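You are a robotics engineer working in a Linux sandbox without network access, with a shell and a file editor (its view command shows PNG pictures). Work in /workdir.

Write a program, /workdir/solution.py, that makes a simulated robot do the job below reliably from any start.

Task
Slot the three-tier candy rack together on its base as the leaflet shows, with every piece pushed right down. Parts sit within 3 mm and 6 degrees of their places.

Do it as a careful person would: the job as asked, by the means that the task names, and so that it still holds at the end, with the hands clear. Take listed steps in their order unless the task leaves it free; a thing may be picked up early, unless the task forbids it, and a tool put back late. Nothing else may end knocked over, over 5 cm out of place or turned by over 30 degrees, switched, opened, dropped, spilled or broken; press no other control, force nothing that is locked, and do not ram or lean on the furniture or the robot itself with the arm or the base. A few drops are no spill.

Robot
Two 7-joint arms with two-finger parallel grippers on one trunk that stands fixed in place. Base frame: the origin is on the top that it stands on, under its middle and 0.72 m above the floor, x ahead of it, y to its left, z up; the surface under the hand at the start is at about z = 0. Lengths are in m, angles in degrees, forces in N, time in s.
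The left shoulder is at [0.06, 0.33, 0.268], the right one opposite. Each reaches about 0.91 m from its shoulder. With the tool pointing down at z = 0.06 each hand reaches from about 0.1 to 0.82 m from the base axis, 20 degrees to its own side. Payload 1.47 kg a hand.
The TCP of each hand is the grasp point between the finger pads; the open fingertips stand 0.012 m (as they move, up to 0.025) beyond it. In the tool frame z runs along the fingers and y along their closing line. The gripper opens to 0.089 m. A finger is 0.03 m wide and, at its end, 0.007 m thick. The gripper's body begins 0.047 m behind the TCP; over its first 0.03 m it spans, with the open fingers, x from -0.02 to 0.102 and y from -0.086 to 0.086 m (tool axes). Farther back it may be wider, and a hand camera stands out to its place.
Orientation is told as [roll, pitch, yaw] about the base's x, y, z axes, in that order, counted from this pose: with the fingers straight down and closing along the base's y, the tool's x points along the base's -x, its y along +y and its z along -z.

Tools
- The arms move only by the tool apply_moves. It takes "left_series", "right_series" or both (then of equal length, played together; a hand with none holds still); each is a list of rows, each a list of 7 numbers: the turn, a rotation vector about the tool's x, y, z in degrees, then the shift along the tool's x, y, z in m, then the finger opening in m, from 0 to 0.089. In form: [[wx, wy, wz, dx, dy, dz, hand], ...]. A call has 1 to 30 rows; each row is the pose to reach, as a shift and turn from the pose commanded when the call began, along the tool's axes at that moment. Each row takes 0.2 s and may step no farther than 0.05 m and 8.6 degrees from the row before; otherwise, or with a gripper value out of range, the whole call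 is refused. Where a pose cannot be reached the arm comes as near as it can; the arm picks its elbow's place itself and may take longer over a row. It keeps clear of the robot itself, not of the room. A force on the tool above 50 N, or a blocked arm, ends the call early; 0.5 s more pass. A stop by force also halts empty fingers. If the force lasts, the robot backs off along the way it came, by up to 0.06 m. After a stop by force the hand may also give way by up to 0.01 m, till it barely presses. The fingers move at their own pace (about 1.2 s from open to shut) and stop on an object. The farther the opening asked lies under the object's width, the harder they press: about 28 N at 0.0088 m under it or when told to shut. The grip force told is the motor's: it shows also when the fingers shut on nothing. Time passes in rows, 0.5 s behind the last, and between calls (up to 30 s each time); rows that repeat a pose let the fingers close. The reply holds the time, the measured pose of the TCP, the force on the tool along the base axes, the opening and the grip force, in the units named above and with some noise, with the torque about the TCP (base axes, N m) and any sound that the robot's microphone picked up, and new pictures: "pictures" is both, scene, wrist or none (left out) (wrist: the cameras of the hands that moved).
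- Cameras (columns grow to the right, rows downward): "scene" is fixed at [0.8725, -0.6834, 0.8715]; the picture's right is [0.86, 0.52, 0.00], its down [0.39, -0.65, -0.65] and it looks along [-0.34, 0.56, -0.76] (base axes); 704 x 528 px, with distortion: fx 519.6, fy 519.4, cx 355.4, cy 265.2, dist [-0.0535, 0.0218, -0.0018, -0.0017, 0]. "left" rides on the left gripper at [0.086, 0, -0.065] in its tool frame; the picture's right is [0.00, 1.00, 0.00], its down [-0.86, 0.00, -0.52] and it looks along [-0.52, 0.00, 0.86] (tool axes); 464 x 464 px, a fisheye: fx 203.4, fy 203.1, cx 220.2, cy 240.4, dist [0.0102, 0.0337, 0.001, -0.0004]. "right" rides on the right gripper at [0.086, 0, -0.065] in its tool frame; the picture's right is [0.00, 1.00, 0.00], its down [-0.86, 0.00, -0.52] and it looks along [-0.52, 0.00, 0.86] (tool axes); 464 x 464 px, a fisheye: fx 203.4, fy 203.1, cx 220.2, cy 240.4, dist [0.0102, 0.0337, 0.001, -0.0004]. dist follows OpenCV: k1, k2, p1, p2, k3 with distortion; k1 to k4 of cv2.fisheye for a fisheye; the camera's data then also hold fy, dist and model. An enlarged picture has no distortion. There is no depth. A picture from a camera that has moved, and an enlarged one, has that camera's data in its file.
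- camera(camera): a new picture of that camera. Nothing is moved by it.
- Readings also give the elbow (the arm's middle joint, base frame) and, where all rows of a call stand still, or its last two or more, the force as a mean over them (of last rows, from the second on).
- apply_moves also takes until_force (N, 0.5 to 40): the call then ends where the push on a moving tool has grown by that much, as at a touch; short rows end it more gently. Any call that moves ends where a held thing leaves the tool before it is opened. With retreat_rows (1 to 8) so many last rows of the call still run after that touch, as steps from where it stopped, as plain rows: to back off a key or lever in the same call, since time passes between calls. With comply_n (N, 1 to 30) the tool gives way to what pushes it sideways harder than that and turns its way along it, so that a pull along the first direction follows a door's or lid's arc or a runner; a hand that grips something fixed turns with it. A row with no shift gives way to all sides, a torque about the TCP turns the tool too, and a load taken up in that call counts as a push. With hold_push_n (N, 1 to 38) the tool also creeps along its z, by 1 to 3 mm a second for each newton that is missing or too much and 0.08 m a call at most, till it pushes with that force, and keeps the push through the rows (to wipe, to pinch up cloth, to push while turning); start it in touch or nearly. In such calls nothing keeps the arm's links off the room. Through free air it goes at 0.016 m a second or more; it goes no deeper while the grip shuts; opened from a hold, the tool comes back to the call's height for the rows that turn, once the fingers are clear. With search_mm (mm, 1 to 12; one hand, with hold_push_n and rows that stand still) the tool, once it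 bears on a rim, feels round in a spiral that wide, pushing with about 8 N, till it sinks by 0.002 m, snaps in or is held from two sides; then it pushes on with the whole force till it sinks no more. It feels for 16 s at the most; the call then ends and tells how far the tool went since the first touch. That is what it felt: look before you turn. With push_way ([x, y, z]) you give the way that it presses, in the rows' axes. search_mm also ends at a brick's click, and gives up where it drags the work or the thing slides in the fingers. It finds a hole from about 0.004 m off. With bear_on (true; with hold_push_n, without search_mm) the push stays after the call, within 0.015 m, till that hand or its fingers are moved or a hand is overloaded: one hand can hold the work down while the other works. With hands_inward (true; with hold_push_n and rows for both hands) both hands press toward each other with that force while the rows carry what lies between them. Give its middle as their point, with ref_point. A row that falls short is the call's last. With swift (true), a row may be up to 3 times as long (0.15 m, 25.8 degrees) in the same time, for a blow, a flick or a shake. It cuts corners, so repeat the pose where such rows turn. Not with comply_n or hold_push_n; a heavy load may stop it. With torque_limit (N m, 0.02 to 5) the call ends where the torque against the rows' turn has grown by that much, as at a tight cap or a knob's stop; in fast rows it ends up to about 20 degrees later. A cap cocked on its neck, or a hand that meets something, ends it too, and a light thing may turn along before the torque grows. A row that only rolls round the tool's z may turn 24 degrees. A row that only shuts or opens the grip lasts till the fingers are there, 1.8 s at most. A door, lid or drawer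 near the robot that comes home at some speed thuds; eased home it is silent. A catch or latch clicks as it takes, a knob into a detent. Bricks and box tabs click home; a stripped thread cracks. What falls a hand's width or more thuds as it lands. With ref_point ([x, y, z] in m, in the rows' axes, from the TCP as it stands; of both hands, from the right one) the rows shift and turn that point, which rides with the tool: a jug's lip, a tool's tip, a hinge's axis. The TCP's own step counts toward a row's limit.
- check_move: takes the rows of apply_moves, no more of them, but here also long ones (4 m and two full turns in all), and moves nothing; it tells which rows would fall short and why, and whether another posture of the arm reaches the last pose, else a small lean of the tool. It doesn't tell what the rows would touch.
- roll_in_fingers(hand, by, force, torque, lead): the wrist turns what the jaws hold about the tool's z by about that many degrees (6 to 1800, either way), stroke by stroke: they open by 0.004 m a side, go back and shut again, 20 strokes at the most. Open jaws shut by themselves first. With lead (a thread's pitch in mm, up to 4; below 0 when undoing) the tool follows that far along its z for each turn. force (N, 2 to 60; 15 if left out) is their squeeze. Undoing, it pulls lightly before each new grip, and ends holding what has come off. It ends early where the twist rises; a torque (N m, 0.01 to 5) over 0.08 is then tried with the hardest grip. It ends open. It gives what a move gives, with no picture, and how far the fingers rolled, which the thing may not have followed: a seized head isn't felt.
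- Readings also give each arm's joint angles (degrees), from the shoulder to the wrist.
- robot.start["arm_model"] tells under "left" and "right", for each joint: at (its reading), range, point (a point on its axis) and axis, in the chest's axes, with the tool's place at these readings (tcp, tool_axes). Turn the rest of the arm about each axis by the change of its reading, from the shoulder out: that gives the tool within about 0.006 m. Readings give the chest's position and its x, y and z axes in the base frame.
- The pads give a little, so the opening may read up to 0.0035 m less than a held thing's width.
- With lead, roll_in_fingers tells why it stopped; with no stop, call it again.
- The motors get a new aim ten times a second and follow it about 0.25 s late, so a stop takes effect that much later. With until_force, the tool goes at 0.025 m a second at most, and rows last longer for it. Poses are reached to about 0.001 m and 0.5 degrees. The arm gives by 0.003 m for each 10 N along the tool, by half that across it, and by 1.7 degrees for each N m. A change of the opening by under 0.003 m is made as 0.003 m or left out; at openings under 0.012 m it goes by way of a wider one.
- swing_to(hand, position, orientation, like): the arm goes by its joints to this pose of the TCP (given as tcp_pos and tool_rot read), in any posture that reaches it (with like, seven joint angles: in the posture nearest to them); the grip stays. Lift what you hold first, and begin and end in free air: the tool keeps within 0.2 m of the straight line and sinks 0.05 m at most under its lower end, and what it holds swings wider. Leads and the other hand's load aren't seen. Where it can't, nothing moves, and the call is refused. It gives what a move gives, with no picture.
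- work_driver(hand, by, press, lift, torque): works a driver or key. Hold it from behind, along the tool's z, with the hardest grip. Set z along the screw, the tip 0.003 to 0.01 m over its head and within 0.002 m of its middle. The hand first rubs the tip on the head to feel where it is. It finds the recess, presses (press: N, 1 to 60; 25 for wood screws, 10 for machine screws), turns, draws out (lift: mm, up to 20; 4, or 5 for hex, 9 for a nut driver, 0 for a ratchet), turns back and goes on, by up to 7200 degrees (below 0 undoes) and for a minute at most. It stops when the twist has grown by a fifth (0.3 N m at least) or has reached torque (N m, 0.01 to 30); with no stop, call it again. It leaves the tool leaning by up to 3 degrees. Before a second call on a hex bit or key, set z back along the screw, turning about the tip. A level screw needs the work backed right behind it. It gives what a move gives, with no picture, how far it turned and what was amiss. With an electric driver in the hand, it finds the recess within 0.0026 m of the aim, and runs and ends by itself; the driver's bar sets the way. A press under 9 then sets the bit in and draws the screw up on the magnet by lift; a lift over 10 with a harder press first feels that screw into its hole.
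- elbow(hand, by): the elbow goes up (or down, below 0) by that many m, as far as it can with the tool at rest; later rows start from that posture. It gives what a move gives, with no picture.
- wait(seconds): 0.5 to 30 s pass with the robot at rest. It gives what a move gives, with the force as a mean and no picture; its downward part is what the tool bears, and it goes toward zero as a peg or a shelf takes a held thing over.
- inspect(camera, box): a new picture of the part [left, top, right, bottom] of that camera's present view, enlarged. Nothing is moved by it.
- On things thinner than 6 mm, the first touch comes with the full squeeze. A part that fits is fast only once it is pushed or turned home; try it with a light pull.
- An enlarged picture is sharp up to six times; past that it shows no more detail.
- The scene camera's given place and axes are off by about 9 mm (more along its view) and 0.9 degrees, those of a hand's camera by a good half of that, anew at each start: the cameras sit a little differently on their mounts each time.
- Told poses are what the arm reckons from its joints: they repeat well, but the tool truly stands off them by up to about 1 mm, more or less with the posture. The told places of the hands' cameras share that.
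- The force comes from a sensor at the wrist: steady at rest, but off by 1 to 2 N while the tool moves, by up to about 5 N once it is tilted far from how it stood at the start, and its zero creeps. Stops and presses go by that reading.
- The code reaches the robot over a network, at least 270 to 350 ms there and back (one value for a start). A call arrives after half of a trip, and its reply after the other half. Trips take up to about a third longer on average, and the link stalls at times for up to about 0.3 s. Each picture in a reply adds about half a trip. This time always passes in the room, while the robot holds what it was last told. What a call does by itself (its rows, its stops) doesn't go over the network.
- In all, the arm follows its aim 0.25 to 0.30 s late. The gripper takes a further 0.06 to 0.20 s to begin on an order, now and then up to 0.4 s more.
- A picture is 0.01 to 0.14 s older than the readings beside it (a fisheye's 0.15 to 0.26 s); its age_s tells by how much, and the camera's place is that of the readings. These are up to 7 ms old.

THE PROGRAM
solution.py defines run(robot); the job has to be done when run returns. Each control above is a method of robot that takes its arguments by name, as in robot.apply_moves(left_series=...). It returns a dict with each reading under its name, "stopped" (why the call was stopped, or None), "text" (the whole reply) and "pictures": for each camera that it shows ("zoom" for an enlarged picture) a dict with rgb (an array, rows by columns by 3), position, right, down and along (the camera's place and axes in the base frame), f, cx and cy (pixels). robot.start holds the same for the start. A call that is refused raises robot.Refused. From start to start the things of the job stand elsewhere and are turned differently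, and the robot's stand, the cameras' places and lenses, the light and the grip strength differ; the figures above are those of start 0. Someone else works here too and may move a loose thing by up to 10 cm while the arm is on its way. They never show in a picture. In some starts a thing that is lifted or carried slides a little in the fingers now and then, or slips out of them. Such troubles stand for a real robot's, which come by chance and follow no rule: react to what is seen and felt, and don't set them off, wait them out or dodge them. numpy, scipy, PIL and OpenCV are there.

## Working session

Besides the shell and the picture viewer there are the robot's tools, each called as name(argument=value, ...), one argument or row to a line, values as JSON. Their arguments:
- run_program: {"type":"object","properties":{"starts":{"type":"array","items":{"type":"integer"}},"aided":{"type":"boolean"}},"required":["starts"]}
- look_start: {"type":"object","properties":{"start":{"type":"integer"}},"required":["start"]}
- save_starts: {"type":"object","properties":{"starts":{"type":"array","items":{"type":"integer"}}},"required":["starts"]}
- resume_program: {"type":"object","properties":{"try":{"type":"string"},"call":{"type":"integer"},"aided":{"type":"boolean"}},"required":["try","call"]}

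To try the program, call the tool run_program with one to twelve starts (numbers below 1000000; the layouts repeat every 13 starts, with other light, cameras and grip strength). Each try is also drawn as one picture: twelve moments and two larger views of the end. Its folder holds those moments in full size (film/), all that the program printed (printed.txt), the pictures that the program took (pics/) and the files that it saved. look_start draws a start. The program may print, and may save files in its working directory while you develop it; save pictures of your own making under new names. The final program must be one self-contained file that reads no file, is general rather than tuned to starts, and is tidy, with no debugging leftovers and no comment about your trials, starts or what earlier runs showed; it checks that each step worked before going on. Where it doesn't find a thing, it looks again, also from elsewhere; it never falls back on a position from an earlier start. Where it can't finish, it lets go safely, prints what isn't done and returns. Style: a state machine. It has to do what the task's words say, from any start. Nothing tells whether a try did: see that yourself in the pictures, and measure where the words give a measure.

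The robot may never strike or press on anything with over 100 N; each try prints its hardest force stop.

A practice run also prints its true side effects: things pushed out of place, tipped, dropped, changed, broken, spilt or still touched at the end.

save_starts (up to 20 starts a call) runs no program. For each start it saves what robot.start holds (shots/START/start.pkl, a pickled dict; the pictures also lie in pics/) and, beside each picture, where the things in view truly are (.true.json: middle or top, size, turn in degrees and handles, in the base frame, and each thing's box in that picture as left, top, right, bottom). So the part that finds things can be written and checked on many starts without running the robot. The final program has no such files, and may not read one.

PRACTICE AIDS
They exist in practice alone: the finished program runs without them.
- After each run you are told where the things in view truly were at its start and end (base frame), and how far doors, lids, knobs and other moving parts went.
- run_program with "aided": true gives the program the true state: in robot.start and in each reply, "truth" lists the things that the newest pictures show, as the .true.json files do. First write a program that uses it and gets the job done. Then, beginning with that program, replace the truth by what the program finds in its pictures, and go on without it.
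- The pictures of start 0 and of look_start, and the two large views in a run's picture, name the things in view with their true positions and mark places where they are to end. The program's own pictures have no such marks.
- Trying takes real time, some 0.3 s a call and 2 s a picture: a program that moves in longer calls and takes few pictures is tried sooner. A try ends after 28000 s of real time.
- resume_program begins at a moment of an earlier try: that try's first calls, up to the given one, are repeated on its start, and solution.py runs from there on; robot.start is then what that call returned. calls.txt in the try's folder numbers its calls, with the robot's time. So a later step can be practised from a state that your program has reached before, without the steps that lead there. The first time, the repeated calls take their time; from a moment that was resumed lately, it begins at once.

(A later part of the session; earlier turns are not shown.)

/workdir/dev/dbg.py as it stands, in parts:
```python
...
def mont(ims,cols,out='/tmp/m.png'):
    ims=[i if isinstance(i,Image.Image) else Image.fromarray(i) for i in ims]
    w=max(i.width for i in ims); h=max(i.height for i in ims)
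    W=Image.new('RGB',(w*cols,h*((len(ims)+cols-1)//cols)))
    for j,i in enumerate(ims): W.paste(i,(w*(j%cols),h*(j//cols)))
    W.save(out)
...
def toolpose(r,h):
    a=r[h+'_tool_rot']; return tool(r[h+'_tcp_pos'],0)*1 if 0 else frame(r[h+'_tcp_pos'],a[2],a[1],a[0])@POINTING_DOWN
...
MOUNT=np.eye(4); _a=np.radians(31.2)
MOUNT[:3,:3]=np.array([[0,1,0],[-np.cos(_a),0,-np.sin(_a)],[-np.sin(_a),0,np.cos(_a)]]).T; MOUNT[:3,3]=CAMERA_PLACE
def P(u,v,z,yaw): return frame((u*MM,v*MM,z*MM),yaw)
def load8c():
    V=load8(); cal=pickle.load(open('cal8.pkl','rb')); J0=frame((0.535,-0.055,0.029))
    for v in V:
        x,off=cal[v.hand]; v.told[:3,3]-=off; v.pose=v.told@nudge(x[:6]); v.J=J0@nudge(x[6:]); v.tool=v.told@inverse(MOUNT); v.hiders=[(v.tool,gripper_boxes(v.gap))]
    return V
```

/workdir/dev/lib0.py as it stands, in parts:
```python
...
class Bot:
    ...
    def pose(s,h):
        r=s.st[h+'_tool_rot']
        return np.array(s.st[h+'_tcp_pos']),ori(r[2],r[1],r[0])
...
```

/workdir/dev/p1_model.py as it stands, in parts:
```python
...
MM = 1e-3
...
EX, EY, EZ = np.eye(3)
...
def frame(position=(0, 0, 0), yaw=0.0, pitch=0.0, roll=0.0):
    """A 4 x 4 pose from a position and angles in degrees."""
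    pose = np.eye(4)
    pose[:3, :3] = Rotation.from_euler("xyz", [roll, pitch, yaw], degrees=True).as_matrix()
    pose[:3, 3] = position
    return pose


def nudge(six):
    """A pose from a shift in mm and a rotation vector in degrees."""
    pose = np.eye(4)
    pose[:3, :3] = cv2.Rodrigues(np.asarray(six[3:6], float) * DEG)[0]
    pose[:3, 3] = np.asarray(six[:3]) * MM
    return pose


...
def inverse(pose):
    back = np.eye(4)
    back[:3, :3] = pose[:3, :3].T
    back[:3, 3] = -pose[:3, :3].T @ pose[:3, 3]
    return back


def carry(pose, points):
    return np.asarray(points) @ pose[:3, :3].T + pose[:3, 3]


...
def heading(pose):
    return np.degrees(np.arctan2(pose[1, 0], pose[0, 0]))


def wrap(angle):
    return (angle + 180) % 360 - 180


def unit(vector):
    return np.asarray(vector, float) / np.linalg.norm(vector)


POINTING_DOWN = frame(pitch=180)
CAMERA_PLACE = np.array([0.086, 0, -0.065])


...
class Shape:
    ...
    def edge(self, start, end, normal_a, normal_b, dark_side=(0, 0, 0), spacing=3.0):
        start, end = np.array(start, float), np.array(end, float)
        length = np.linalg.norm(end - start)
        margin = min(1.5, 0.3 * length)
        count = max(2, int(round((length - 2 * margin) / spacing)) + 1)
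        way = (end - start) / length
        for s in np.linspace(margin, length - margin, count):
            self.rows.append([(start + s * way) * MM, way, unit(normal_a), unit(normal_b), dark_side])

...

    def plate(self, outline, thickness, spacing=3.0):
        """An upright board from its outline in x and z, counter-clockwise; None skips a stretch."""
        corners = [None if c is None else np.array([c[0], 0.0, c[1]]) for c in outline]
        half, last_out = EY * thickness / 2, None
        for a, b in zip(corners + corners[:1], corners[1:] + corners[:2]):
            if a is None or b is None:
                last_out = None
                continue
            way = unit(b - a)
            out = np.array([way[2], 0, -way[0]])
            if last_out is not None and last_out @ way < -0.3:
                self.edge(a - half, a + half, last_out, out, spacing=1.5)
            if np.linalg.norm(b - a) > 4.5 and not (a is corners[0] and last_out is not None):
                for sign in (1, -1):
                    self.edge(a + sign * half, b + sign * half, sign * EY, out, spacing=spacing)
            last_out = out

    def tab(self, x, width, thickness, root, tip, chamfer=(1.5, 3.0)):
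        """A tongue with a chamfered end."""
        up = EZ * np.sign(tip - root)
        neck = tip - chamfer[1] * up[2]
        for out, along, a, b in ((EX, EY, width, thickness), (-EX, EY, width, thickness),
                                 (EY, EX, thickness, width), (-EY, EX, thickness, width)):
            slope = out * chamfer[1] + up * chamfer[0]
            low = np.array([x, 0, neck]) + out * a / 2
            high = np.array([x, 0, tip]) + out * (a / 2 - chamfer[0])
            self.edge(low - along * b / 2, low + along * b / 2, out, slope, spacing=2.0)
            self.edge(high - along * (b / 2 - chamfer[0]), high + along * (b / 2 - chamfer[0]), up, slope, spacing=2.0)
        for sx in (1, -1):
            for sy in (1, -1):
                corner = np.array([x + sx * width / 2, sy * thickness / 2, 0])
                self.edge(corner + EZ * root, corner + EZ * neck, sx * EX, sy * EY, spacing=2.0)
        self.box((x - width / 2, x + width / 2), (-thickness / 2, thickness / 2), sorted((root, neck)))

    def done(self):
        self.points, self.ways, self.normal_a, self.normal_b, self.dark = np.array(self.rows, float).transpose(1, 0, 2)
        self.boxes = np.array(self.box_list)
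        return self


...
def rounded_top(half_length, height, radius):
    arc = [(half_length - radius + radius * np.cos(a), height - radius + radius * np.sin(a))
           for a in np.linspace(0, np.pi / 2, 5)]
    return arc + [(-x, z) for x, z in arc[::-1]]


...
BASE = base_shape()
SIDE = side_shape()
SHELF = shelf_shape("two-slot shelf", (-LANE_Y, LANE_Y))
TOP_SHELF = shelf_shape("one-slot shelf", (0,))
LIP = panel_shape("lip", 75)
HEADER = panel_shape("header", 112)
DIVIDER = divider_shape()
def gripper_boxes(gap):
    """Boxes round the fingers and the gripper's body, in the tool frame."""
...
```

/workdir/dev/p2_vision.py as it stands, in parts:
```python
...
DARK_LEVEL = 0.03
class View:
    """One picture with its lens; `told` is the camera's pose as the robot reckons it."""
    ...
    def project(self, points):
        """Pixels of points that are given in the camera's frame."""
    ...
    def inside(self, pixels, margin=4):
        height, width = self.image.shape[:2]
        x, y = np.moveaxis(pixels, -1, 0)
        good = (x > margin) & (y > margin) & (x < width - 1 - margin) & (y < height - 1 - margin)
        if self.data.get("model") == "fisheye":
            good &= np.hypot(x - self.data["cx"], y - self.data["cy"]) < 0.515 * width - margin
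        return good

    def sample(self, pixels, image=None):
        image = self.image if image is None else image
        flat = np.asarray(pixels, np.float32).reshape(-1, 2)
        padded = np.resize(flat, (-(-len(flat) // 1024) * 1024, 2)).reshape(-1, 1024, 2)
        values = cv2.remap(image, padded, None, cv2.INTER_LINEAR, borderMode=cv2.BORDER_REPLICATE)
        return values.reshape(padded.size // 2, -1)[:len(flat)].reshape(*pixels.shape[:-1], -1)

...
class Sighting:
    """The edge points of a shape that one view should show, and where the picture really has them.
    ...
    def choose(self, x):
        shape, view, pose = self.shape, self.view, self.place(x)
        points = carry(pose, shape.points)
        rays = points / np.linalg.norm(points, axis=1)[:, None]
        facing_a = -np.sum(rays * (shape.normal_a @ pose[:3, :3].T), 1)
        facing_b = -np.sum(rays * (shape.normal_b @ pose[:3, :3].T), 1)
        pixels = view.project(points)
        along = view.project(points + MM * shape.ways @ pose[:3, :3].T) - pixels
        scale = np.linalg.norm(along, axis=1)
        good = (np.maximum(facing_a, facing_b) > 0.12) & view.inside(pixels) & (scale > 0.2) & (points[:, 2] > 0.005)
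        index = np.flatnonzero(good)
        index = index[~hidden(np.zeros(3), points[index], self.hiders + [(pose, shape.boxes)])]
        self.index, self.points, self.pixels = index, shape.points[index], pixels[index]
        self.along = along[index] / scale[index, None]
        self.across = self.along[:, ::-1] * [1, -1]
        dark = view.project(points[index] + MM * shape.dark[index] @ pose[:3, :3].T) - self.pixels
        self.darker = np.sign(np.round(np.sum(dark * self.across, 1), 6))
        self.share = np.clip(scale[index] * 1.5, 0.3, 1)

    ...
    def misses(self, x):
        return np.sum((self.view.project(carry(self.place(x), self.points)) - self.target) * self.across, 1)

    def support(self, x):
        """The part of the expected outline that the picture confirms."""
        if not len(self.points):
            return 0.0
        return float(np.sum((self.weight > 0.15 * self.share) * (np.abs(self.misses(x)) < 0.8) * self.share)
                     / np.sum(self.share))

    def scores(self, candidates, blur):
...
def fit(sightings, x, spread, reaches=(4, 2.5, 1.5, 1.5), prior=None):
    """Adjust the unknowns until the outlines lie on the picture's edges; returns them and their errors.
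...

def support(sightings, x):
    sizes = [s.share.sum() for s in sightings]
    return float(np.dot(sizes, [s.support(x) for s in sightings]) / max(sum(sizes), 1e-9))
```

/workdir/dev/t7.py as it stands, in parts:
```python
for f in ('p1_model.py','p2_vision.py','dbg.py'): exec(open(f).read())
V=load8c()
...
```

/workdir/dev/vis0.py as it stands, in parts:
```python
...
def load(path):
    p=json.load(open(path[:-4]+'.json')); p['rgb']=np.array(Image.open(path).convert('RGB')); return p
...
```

```bash
cd /workdir/dev; python - <<'E'
s=open('p2_vision.py').read()
s=s[:s.index('def support(sightings, x):')]
s+='''def support(sightings, x):
    sizes = [s.share.sum() for s in sightings]
    return float(np.dot(sizes, [s.support(x) for s in sightings]) / max(sum(sizes), 1e-9))


def plan_view(view, centre, half, cell):
    """Edge fields of the picture as laid onto the level plane through `centre`: two for lines, two for slopes."""
    steps = np.arange(-half, half + 1) * cell
    plane = np.dstack([*np.meshgrid(steps, steps), np.zeros((len(steps), len(steps)))]) + centre
    points = carry(inverse(view.pose), plane)
    pixels = view.project(points)
    seen = cv2.erode((view.inside(pixels) & (points[..., 2] > 0)).astype(np.uint8), np.ones((3, 3)))
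    level = np.log(view.sample(pixels) + DARK_LEVEL) / 2
    gx, gy = (cv2.Sobel(level, cv2.CV_32F, *order, scale=1 / 8) for order in ((1, 0), (0, 1)))
    xx, xy, yy = (gx * gx).mean(2), (gx * gy).mean(2), (gy * gy).mean(2)
    power = xx + yy + 0.015 ** 2
    root = np.sqrt(xx + yy + 0.06 ** 2)
    return [field * seen for field in ((xx - yy) / power, 2 * xy / power, gx.mean(2) / root, gy.mean(2) / root)]


def scan(view, shape, pose, reach, turns, count=4, cell=2 * MM):
    """The likeliest poses of a shape that has been shifted by up to `reach` and turned by one of `turns`."""
    rotation, centre = pose[:3, :3], pose[:3, 3]
    upward = np.maximum(shape.normal_a @ rotation[2], shape.normal_b @ rotation[2]) > 0.95
    keep = upward & (np.abs(shape.ways @ rotation[2]) < 0.2)
    points, ways, dark = (v[keep] @ rotation.T for v in (shape.points, shape.ways, shape.dark))
    radius = int(np.hypot(points[:, 0], points[:, 1]).max() / cell) + 3
    half = int(reach / cell) + radius
    levels = np.round(points[:, 2] / (4 * MM))
    fields = {level: plan_view(view, centre + EZ * points[levels == level, 2].mean(), half, cell)
              for level in np.unique(levels)}
    peaks = []
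    for turn in turns:
        spin = frame(yaw=turn)[:3, :3]
        column, row = np.round((points @ spin.T)[:, :2] / cell).astype(int).T + radius
        (wx, wy), (dx, dy) = (ways @ spin.T).T[:2], (dark @ spin.T).T[:2]
        plain = ~dark.any(1)
        weights = [plain * (wy * wy - wx * wx), plain * -2 * wx * wy, -2 * dx, -2 * dy]
        total = 0
        for level, level_fields in fields.items():
            for field, weight in zip(level_fields, weights):
                kernel = np.zeros((2 * radius + 1, 2 * radius + 1), np.float32)
                np.add.at(kernel, (row, column), weight * (levels == level))
                if kernel.any():
                    total = total + cv2.filter2D(field, -1, kernel)[radius:-radius, radius:-radius]
        total = cv2.GaussianBlur(total, (0, 0), 0.8)
        rows, columns = np.nonzero(total == cv2.dilate(total, np.ones((11, 11))))
        for i in np.argsort(-total[rows, columns])[:count]:
            peaks.append((total[rows[i], columns[i]], turn, (np.array([columns[i], rows[i]]) - half + radius) * cell))
    best = []
    for _, turn, shift in sorted(peaks, key=lambda peak: -peak[0]):
        if all(np.linalg.norm(shift - other) > 0.02 or abs(wrap(turn - other_turn)) > 15 for other_turn, other in best):
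            best.append((turn, shift))
    return [frame(centre + [*shift, 0], turn) @ frame(-centre) @ pose for turn, shift in best[:count]]


class Match:
    """A shape fitted to some views, starting from a pose; `spread` is in mm and degrees in the shape's axes."""

    def __init__(self, views, shape, pose, spread, others=(), reaches=(4, 2.5, 1.5, 1.5)):
        self.sightings = [Sighting(view, shape, lambda x, view=view: inverse(view.pose) @ pose @ nudge(x), others)
                          for view in views]
        self.change, self.errors = fit(self.sightings, np.zeros(6), spread, reaches)
        self.shape, self.pose = shape, pose @ nudge(self.change)
        self.seen = max(len(s.points) for s in self.sightings) / len(shape.points)
        self.support = support(self.sightings, self.change)
        confirmed = np.concatenate([s.confirmed(self.change)[s.darker != 0] for s in self.sightings])
        self.slots = confirmed.mean() if len(confirmed) else 0.0
'''
s=s.replace('''    def support(self, x):
        """The part of the expected outline that the picture confirms."""
        if not len(self.points):
            return 0.0
        return float(np.sum((self.weight > 0.15 * self.share) * (np.abs(self.misses(x)) < 0.8) * self.share)
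                     / np.sum(self.share))
''','''    def confirmed(self, x):
        return (self.weight > 0.15 * self.share) & (np.abs(self.misses(x)) < 0.8)

    def support(self, x):
        """The part of the expected outline that the picture confirms."""
        return float(self.confirmed(x) @ self.share / max(self.share.sum(), 1e-9))
''')
open('p2_vision.py','w').write(s)
E
cat > t9.py <<'E'
for f in ('p1_model.py','p2_vision.py','dbg.py'): exec(open(f).read())
for n in list(range(14)):
    st=pickle.load(open('../shots/%d/start.pkl'%n,'rb'))
    for cam in ('scene','left','right'):
        v=View(st['pictures'][cam])
        if cam!='scene': v.hiders=[(toolpose(st,cam),gripper_boxes(0.089))]
        t=time.time()
        c=scan(v,BASE,frame((0.5,0,0.029)),0.35,range(0,360,4),cell=3*MM)
        t1=time.time()-t
        ms=[Match([v],BASE,p,[10,10,15,1,1,3]) for p in c]
        m=max(ms,key=lambda m:m.support+m.slots)
        print(n,cam,m.pose[:3,3]*1000,round(heading(m.pose),1),'sup %.2f slots %.2f seen %.2f'%(m.support,m.slots,m.seen),'others',[round(o.support+o.slots,2) for o in ms],round(t1,1),round(time.time()-t,1))
E
python t9.py
```

```text
0 scene [528.27 -59.74  19.37] -0.3 sup 0.99 slots 1.00 seen 1.00 others [np.float64(1.99), np.float64(1.82), np.float64(0.97), np.float64(0.98)] 3.3 3.4
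0 left [530.3  -53.8   31.73] -0.1 sup 0.90 slots 1.00 seen 1.00 others [np.float64(1.9), np.float64(1.76), np.float64(0.84), np.float64(0.94)] 3.5 3.6
0 right [535.21 -62.68  29.64] -0.4 sup 0.94 slots 1.00 seen 0.97 others [np.float64(1.94), np.float64(1.7), np.float64(0.65), np.float64(1.08)] 3.5 3.6
1 scene [478.22  -3.3   27.93] -44.2 sup 0.97 slots 1.00 seen 1.00 others [np.float64(1.97), np.float64(1.81), np.float64(1.0), np.float64(0.74)] 3.2 3.3
1 left [480.52   9.09  23.05] -45.1 sup 0.98 slots 1.00 seen 0.98 others [np.float64(1.98), np.float64(1.69), np.float64(1.23), np.float64(1.13)] 3.2 3.3
1 right [477.34   7.05  24.18] -44.4 sup 0.96 slots 1.00 seen 1.00 others [np.float64(1.96), np.float64(1.7), np.float64(1.12), np.float64(0.94)] 2.9 3.0
2 scene [484.16   5.8   31.09] -45.3 sup 0.96 slots 1.00 seen 1.00 others [np.float64(1.96), np.float64(1.8), np.float64(0.99), np.float64(1.1)] 3.3 3.4
2 left [478.98   0.39  26.46] -45.1 sup 1.00 slots 1.00 seen 1.00 others [np.float64(2.0), np.float64(1.68), np.float64(1.2), np.float64(1.06)] 3.8 4.0
2 right [733.44 181.55  28.45] -136.1 sup 0.66 slots 0.43 seen 0.49 others [np.float64(1.02), np.float64(0.86), np.float64(1.09), np.float64(0.96)] 3.3 3.4
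3 scene [529.86 -70.53  42.91] 1.2 sup 0.98 slots 1.00 seen 1.00 others [np.float64(1.98), np.float64(1.82), np.float64(0.86), np.float64(0.97)] 3.3 3.4
3 left [548.07 -57.82  28.09] 0.4 sup 0.92 slots 1.00 seen 0.97 others [np.float64(1.92), np.float64(1.71), np.float64(1.01), np.float64(0.89)] 3.4 3.5
3 right [537.39 -55.24  25.56] -0.5 sup 0.99 slots 1.00 seen 1.00 others [np.float64(1.99), np.float64(1.7), np.float64(0.7), np.float64(0.74)] 3.5 3.6
4 scene [544.73 -48.84  22.43] -0.2 sup 0.99 slots 1.00 seen 1.00 others [np.float64(1.99), np.float64(1.83), np.float64(1.15), np.float64(1.1)] 3.2 3.3
4 left [544.89 -62.98  35.9 ] -0.6 sup 0.90 slots 1.00 seen 0.96 others [np.float64(1.9), np.float64(1.49), np.float64(1.04), np.float64(0.88)] 3.2 3.3
4 right [536.82 -55.95  24.53] -0.6 sup 0.91 slots 0.87 seen 0.97 others [np.float64(1.78), np.float64(1.69), np.float64(1.1), np.float64(0.81)] 3.3 3.4
5 scene [501.59  -7.86  24.71] -45.3 sup 0.96 slots 1.00 seen 1.00 others [np.float64(1.96), np.float64(1.85), np.float64(1.11), np.float64(1.21)] 2.8 2.9
5 left [300.7  247.46  29.05] 45.5 sup 0.36 slots 0.36 seen 0.82 others [np.float64(0.58), np.float64(0.73), np.float64(0.58), np.float64(0.72)] 2.8 2.9
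5 right [475.92  11.31  34.99] -44.7 sup 1.00 slots 1.00 seen 1.00 others [np.float64(2.0), np.float64(1.73), np.float64(0.75), np.float64(0.93)] 2.8 2.9
6 scene [476.04 -25.71  37.35] -44.9 sup 0.94 slots 1.00 seen 1.00 others [np.float64(1.94), np.float64(1.82), np.float64(0.62), np.float64(0.63)] 2.8 2.9
6 left [484.82   6.32  31.52] -44.9 sup 1.00 slots 1.00 seen 0.93 others [np.float64(2.0), np.float64(1.66), np.float64(1.23), np.float64(1.03)] 2.8 2.9
6 right [484.31   6.25  30.63] -45.0 sup 1.00 slots 1.00 seen 1.00 others [np.float64(2.0), np.float64(1.72), np.float64(0.72), np.float64(0.77)] 3.3 3.4
7 scene [486.57  -3.99  41.14] -44.8 sup 0.99 slots 1.00 seen 1.00 others [np.float64(1.99), np.float64(1.84), np.float64(0.94), np.float64(0.76)] 2.7 2.7
7 left [481.41   3.9   33.13] -45.1 sup 1.00 slots 1.00 seen 0.98 others [np.float64(2.0), np.float64(1.36), np.float64(1.28), np.float64(1.05)] 2.8 2.9
7 right [475.44  10.9   22.53] -45.0 sup 0.96 slots 1.00 seen 1.00 others [np.float64(1.96), np.float64(1.71), np.float64(0.8), np.float64(0.72)] 2.7 2.8
8 scene [475.04 -11.15  28.68] -44.4 sup 0.97 slots 1.00 seen 1.00 others [np.float64(1.97), np.float64(1.69), np.float64(1.35), np.float64(1.13)] 4.1 4.2
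8 left [481.94  11.46  25.79] -45.2 sup 0.97 slots 1.00 seen 0.98 others [np.float64(1.97), np.float64(1.67), np.float64(1.22), np.float64(0.7)] 4.0 4.1
8 right [477.25  -1.88  27.85] -45.6 sup 0.98 slots 1.00 seen 1.00 others [np.float64(1.98), np.float64(1.7), np.float64(0.51), np.float64(0.72)] 2.9 3.0
9 scene [475.94  18.73  41.29] -45.2 sup 1.00 slots 1.00 seen 1.00 others [np.float64(2.0), np.float64(1.85), np.float64(0.96), np.float64(1.2)] 3.0 3.1
9 left [482.74   3.99  24.84] -45.2 sup 0.98 slots 1.00 seen 0.99 others [np.float64(1.98), np.float64(1.69), np.float64(1.32), np.float64(1.26)] 3.7 3.8
9 right [492.63   8.96  18.89] -45.6 sup 0.95 slots 1.00 seen 1.00 others [np.float64(1.95), np.float64(1.17), np.float64(1.22), np.float64(1.14)] 4.0 4.2
10 scene [529.49 -47.12  39.64] -0.7 sup 0.96 slots 1.00 seen 1.00 others [np.float64(1.96), np.float64(1.8), np.float64(0.86), np.float64(0.94)] 4.0 4.2
10 left [535.51 -52.94  26.74] 0.6 sup 0.95 slots 1.00 seen 0.97 others [np.float64(1.95), np.float64(1.7), np.float64(1.05), np.float64(0.94)] 4.0 4.1
10 right [526.82 -57.44  24.89] -0.1 sup 0.98 slots 1.00 seen 1.00 others [np.float64(1.98), np.float64(1.69), np.float64(1.19), np.float64(1.19)] 3.9 4.1
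11 scene [470.75   9.77  41.7 ] -45.0 sup 0.99 slots 1.00 seen 1.00 others [np.float64(1.99), np.float64(1.81), np.float64(1.25), np.float64(1.29)] 3.4 3.5
11 left [478.26   5.4   18.  ] -45.3 sup 0.87 slots 0.89 seen 1.00 others [np.float64(1.76), np.float64(1.4), np.float64(0.86), np.float64(0.84)] 4.1 4.2
11 right [481.37   3.99  29.32] -45.2 sup 0.96 slots 1.00 seen 1.00 others [np.float64(1.96), np.float64(1.7), np.float64(1.0), np.float64(0.96)] 4.1 4.2
12 scene [529.78 -63.97  28.64] 0.7 sup 0.99 slots 1.00 seen 1.00 others [np.float64(1.99), np.float64(1.82), np.float64(1.09), np.float64(1.0)] 4.1 4.2
12 left [530.1  -65.84  27.03] -0.4 sup 0.94 slots 1.00 seen 0.97 others [np.float64(1.94), np.float64(1.74), np.float64(0.92), np.float64(0.99)] 4.0 4.1
12 right [537.67 -60.04  21.86] -0.4 sup 0.95 slots 1.00 seen 0.98 others [np.float64(1.95), np.float64(1.72), np.float64(1.09), np.float64(1.07)] 4.1 4.2
13 scene [536.43 -76.91   4.16] 0.2 sup 1.00 slots 1.00 seen 1.00 others [np.float64(2.0), np.float64(1.69), np.float64(0.97), np.float64(1.13)] 3.8 4.0
13 left [529.98 -61.72  24.26] -0.2 sup 0.98 slots 1.00 seen 0.97 others [np.float64(1.98), np.float64(1.75), np.float64(0.97), np.float64(0.89)] 4.0 4.1
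13 right [531.7  -55.07  24.51] -0.4 sup 0.96 slots 1.00 seen 0.98 others [np.float64(1.96), np.float64(1.71), np.float64(0.71), np.float64(0.75)] 4.0 4.1
```

```bash
cd /workdir/dev; cat > t10.py <<'E'
for f in ('p1_model.py','p2_vision.py','dbg.py'): exec(open(f).read())
V=load8c()
def show(v,sh,p,reach,turns,spread,count=5):
    t=time.time(); c=scan(v,sh,v.J@p,reach,turns,count=count)
    print(v.tag,sh.name,round(time.time()-t,1))
    for q in c:
        m=Match([v],sh,q,spread); r=inverse(v.J)@m.pose
        print('    ',r[:3,3]*1000,round(heading(r),1),'sup %.2f slots %.2f seen %.2f'%(m.support,m.slots,m.seen))
show(V[15],SHELF,P(36,300,4,90),0.2,range(-30,31,3),[5,5,1,.3,.3,3])
show(V[15],TOP_SHELF,P(36,300,4,90),0.2,range(-30,31,3),[5,5,1,.3,.3,3])
show(V[15],DIVIDER,P(-130,300,-5,0),0.2,range(-30,31,10),[5,5,1,.3,.3,3],8)
show(V[7],SIDE,P(-100,-300,-1,-90),0.15,range(-30,31,2),[5,5,1,.3,.3,3])
show(V[7],LIP,P(78,-300,-15,90),0.15,range(-30,31,2),[5,5,1,.3,.3,3],8)
show(V[7],HEADER,P(0,-300,-15,90),0.15,range(-30,31,2),[5,5,1,.3,.3,3])
mont([V[15].data['rgb'],V[7].data['rgb']],2)
E
python t10.py
```

```text
over two-slot shelf 0.6
     [121.11 299.96   3.45] 89.9 sup 1.00 slots 1.00 seen 1.00
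     [-48.78 299.92   3.67] 90.0 sup 1.00 slots 1.00 seen 1.00
     [ 36.19 299.89   3.62] 89.9 sup 0.78 slots 0.59 seen 1.00
     [121.1  365.97   3.82] 89.9 sup 0.61 slots 0.51 seen 1.00
     [-48.64 365.82   3.87] 89.9 sup 0.57 slots 0.43 seen 1.00
over one-slot shelf 0.6
     [ 36.19 299.88   3.57] 89.9 sup 1.00 slots 1.00 seen 1.00
     [121.09 299.94   3.54] 89.9 sup 0.87 slots 0.73 seen 1.00
     [-48.75 299.87   3.72] 89.9 sup 0.87 slots 0.73 seen 1.00
     [ 36.29 401.3    3.89] 90.0 sup 0.47 slots 0.30 seen 1.00
     [-48.67 201.18   4.13] 90.0 sup 0.52 slots 0.48 seen 1.00
over divider 0.1
     [-130.    392.04   -4.9 ] 0.2 sup 0.75 slots 0.00 seen 0.63
     [-130.04  300.35   -4.95] -0.2 sup 0.85 slots 0.00 seen 0.63
     [-129.88  254.33   -4.98] -0.1 sup 0.74 slots 0.00 seen 0.62
     [-33.05 138.78  -5.03] 0.2 sup 0.43 slots 0.00 seen 0.51
     [-130.64  208.06   -5.  ] -0.8 sup 0.88 slots 0.00 seen 0.43
     [-127.94  345.95   -4.88] -0.6 sup 0.72 slots 0.00 seen 0.63
     [ -4.65 138.89  -5.02] 0.7 sup 0.52 slots 0.00 seen 0.44
     [-277.45  423.52   -5.01] -19.6 sup 0.53 slots 0.00 seen 0.62
over side 3.3
     [ -78.06 -300.4    -1.31] -90.0 sup 0.72 slots 0.00 seen 0.61
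     [ -44.24 -296.42   -0.84] -88.6 sup 0.33 slots 0.00 seen 0.59
     [ -33.67 -317.56   -1.22] -88.4 sup 0.32 slots 0.00 seen 0.59
     [  30.75 -332.61   -1.33] -92.2 sup 0.37 slots 0.00 seen 0.37
     [-125.13 -301.55   -1.56] -94.6 sup 0.37 slots 0.00 seen 0.61
over lip 0.4
     [ -39.06 -272.67  -14.74] 89.9 sup 0.75 slots 0.00 seen 0.63
     [ -39.37 -299.6   -15.43] 90.0 sup 0.75 slots 0.00 seen 0.65
     [  26.16 -297.23  -15.42] 90.0 sup 0.93 slots 0.00 seen 0.36
     [ 130.17 -299.9   -15.33] 89.9 sup 0.89 slots 0.00 seen 0.64
     [  78.18 -297.66  -15.26] 90.0 sup 0.94 slots 0.00 seen 0.36
     [ -39.98 -321.78  -15.09] 93.8 sup 0.33 slots 0.00 seen 0.66
     [ 132.46 -264.41  -14.9 ] 84.4 sup 0.29 slots 0.00 seen 0.60
     [ -19.3  -292.77  -14.96] 89.5 sup 0.30 slots 0.00 seen 0.63
over header 0.4
     [ -25.79 -295.13  -15.39] 90.0 sup 0.80 slots 0.00 seen 0.62
     [  30.08 -315.05  -15.05] 90.0 sup 0.41 slots 0.00 seen 0.32
     [ 119.49 -315.26  -14.95] 90.0 sup 0.34 slots 0.00 seen 0.62
     [ 119.46 -289.27  -14.88] 89.9 sup 0.35 slots 0.00 seen 0.61
     [ 119.17 -333.58  -14.88] 89.8 sup 0.34 slots 0.00 seen 0.61
```

View /tmp/m.png

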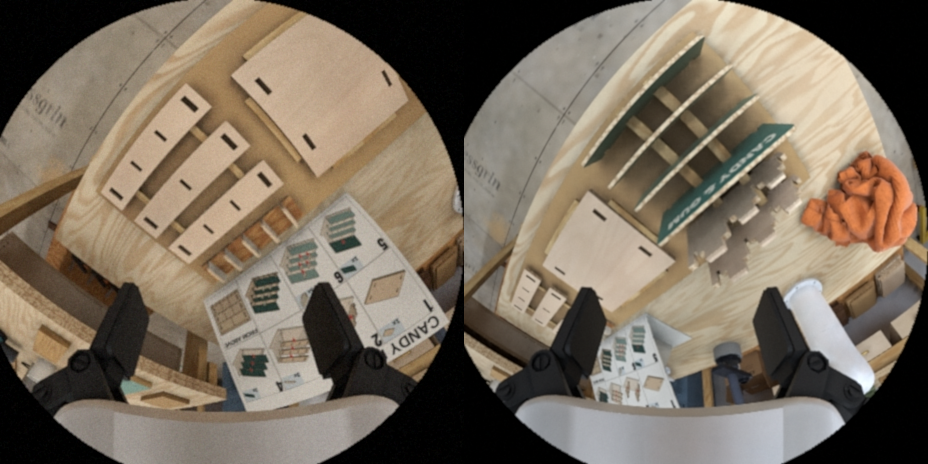

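```bash
cd /workdir/dev; python - <<'E'
s=open('p1_model.py').read()
a=s.index('    def plate(self'); b=s.index('    def tab(self')
s=s[:a]+'''    def plate(self, outline, thickness, spacing=3.0):
        """An upright board from its outline in x and z, counter-clockwise; None skips a stretch."""
        corners = [None if c is None else np.array([c[0], 0.0, c[1]]) for c in outline]
        half = EY * thickness / 2
        for before, a, b in zip(corners[-1:] + corners, corners, corners[1:] + corners[:1]):
            if a is None or b is None:
                continue
            out = np.cross(EY, unit(b - a))
            if before is not None and np.cross(EY, a - before) @ (b - a) < 0:
                self.edge(a - half, a + half, np.cross(EY, a - before), out, spacing=0.8)
            for sign in (1, -1):
                self.edge(a + sign * half, b + sign * half, sign * EY, out, spacing=spacing)

'''+s[b:]
s=s.replace("count = max(2, int(round((length - 2 * margin) / spacing)) + 1)","count = int(round((length - 2 * margin) / spacing)) + 1")
s=s.replace("for s in np.linspace(margin, length - margin, count):","for s in np.linspace(margin, length - margin, count) if count > 1 else [length / 2]:")
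s=s.replace("for a in np.linspace(0, np.pi / 2, 5)]","for a in np.linspace(0, np.pi / 2, 7)]")
s=s.replace('''        self.boxes = np.array(self.box_list)
''','''        self.rounded = np.sum(self.normal_a * self.normal_b, 1) > 0.95
        self.boxes = np.array(self.box_list)
''')
s=s.replace('''CAMERA_PLACE = np.array([0.086, 0, -0.065])
''','''CAMERA_MOUNT = frame((0.086, 0, -0.065), yaw=90, roll=-31.15)
''')
open('p1_model.py','w').write(s)
s=open('p2_vision.py').read()
s=s.replace('''        good = (np.maximum(facing_a, facing_b) > 0.12) & view.inside(pixels) & (scale > 0.2) & (points[:, 2] > 0.005)
''','''        good = np.where(shape.rounded, facing_a * facing_b < 0, np.maximum(facing_a, facing_b) > 0.12)
        good &= view.inside(pixels) & (scale > 0.2) & (points[:, 2] > 0.005)
''')
open('p2_vision.py','w').write(s)
s=open('dbg.py').read()
s=s.replace("MOUNT[:3,3]=CAMERA_PLACE","MOUNT[:3,3]=(0.086,0,-0.065)")
open('dbg.py','w').write(s)
E
python - <<'E'
import os; os.chdir('/workdir/dev')
for f in ('p1_model.py','p2_vision.py','dbg.py'): exec(open(f).read())
print(CAMERA_MOUNT,MOUNT)
i=np.argmax(LIP.points[:,2]); print(LIP.points[i],LIP.normal_a[i],LIP.normal_b[i])
j=np.flatnonzero(LIP.rounded)[:3]; print(LIP.points[j]*1000,LIP.normal_a[j],LIP.normal_b[j])
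E
python t10.py | grep -A9 "over lip"; python t7.py | grep -A4 "look lip\|look header"
```

```text
[[ 0.   -0.86 -0.52  0.09]
 [ 1.    0.    0.    0.  ]
 [ 0.   -0.52  0.86 -0.07]
 [ 0.    0.    0.    1.  ]] [[ 0.   -0.86 -0.52  0.09]
 [ 1.    0.    0.    0.  ]
 [ 0.   -0.52  0.86 -0.07]
 [ 0.    0.    0.    1.  ]]
[ 0.11 -0.    0.07] [ 0.13 -0.    0.99] [ 0. -0.  1.]
[[120.    -1.5   65.  ]
 [120.    -0.75  65.  ]
 [120.     0.    65.  ]] [[1. 0. 0.]
 [1. 0. 0.]
 [1. 0. 0.]] [[ 0.99 -0.    0.13]
 [ 0.99 -0.    0.13]
 [ 0.99 -0.    0.13]]
over lip 0.3
     [ -39.18 -272.64  -15.03] 89.9 sup 0.77 slots 0.00 seen 0.55
     [  26.18 -293.07  -15.23] 90.0 sup 0.95 slots 0.00 seen 0.31
     [ -39.21 -306.    -14.96] 90.0 sup 0.75 slots 0.00 seen 0.56
     [  78.17 -294.82  -15.25] 90.0 sup 0.94 slots 0.00 seen 0.31
     [ 130.13 -298.72  -15.3 ] 89.9 sup 0.89 slots 0.00 seen 0.54
     [ 130.2  -315.47  -15.2 ] 90.0 sup 0.74 slots 0.00 seen 0.55
     [ -18.43 -288.08  -15.  ] 90.4 sup 0.22 slots 0.00 seen 0.54
     [ 132.49 -264.75  -14.89] 84.5 sup 0.29 slots 0.00 seen 0.52
over header 0.5
41 look lip [ 0.51 -0.14 -0.29  0.   -0.01  0.2 ] err [0.39 0.64 0.65 0.49 0.42 0.07] n 170 sup 0.78
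     42 gripped [ 0.6  -0.02  0.02  0.05 -0.2  -0.14] err [1.13 0.33 0.61 0.25 0.55 0.04] n 161 sup 0.69
     43 high li [-0.45 -0.02 -0.9   0.11 -1.17 -0.12] err [1.04 0.31 0.63 0.24 0.5  0.06] n 162 sup 0.78
     44 hover0  [ 1.62 -0.07  0.44  0.04  0.27 -0.15] err [1.14 0.36 0.64 0.27 0.53 0.05] n 160 sup 0.7
     45 hover l [-0.54 -0.07  0.25  0.04 -0.43 -0.21] err [0.53 0.36 0.48 0.27 0.36 0.04] n 162 sup 0.8
47 look lip [ 0.52 -0.41  0.12 -0.08 -0.1   0.03] err [0.37 0.53 0.65 0.4  0.43 0.06] n 173 sup 0.79
     48 gripped [-2.25 -0.   -6.26 -0.   -1.82  0.22] err [0.79 0.37 1.07 0.28 0.8  0.04] n 151 sup 0.96
     49 high li [-0.51  0.16 -0.08 -0.03 -0.71  0.03] err [0.48 0.37 0.56 0.28 0.41 0.05] n 153 sup 0.71
     50 hover0  [-0.85 -0.06 -5.11  0.01 -2.39  0.21] err [1.49 0.37 1.56 0.28 1.08 0.05] n 150 sup 0.76
     51 hover l [-1.26 -0.03 -5.92  0.   -2.43  0.23] err [1.52 0.37 1.35 0.28 0.98 0.05] n 150 sup 0.78
53 look lip [ 0.74  0.1   0.17 -0.   -0.12 -0.05] err [0.38 0.64 0.65 0.49 0.42 0.07] n 170 sup 0.75
     54 gripped [-0.35  0.03  0.08 -0.01 -0.82  0.16] err [0.32 0.37 0.59 0.28 0.43 0.05] n 159 sup 0.7
     55 high li [ 0.79  0.08 -0.83 -0.01 -1.16  0.12] err [2.81 0.37 0.78 0.28 0.62 0.05] n 159 sup 0.72
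     56 hover0  [ 0.68  0.16  0.34 -0.02 -0.39  0.02] err [2.83 0.37 0.86 0.28 0.64 0.06] n 155 sup 0.53
     57 hover l [-0.91 -0.07 -5.35  0.02 -2.11  0.39] err [2.03 0.36 0.67 0.27 0.58 0.05] n 162 sup 0.77
59 look header [-0.02  0.17 -0.11 -0.   -0.01 -0.1 ] err [0.68 0.92 0.95 0.47 0.48 0.06] n 168 sup 0.68
     60 gripped [ 0.14 -0.19  0.15  0.03 -0.8   0.11] err [0.2  0.5  0.43 0.26 0.3  0.04] n 145 sup 0.66
     61 high he [ 0.11 -0.13  0.16  0.02 -0.69  0.12] err [0.22 0.51 0.45 0.26 0.32 0.04] n 145 sup 0.83
     62 hover0  [ 0.25 -0.13  0.14  0.01 -0.84  0.13] err [0.21 0.51 0.41 0.26 0.3  0.04] n 145 sup 0.8
64 look divider [ 0.7  -0.21  0.56  0.01  0.01 -0.23] err [0.8  0.19 0.85 0.39 0.5  0.25] n 116 sup 0.95
```

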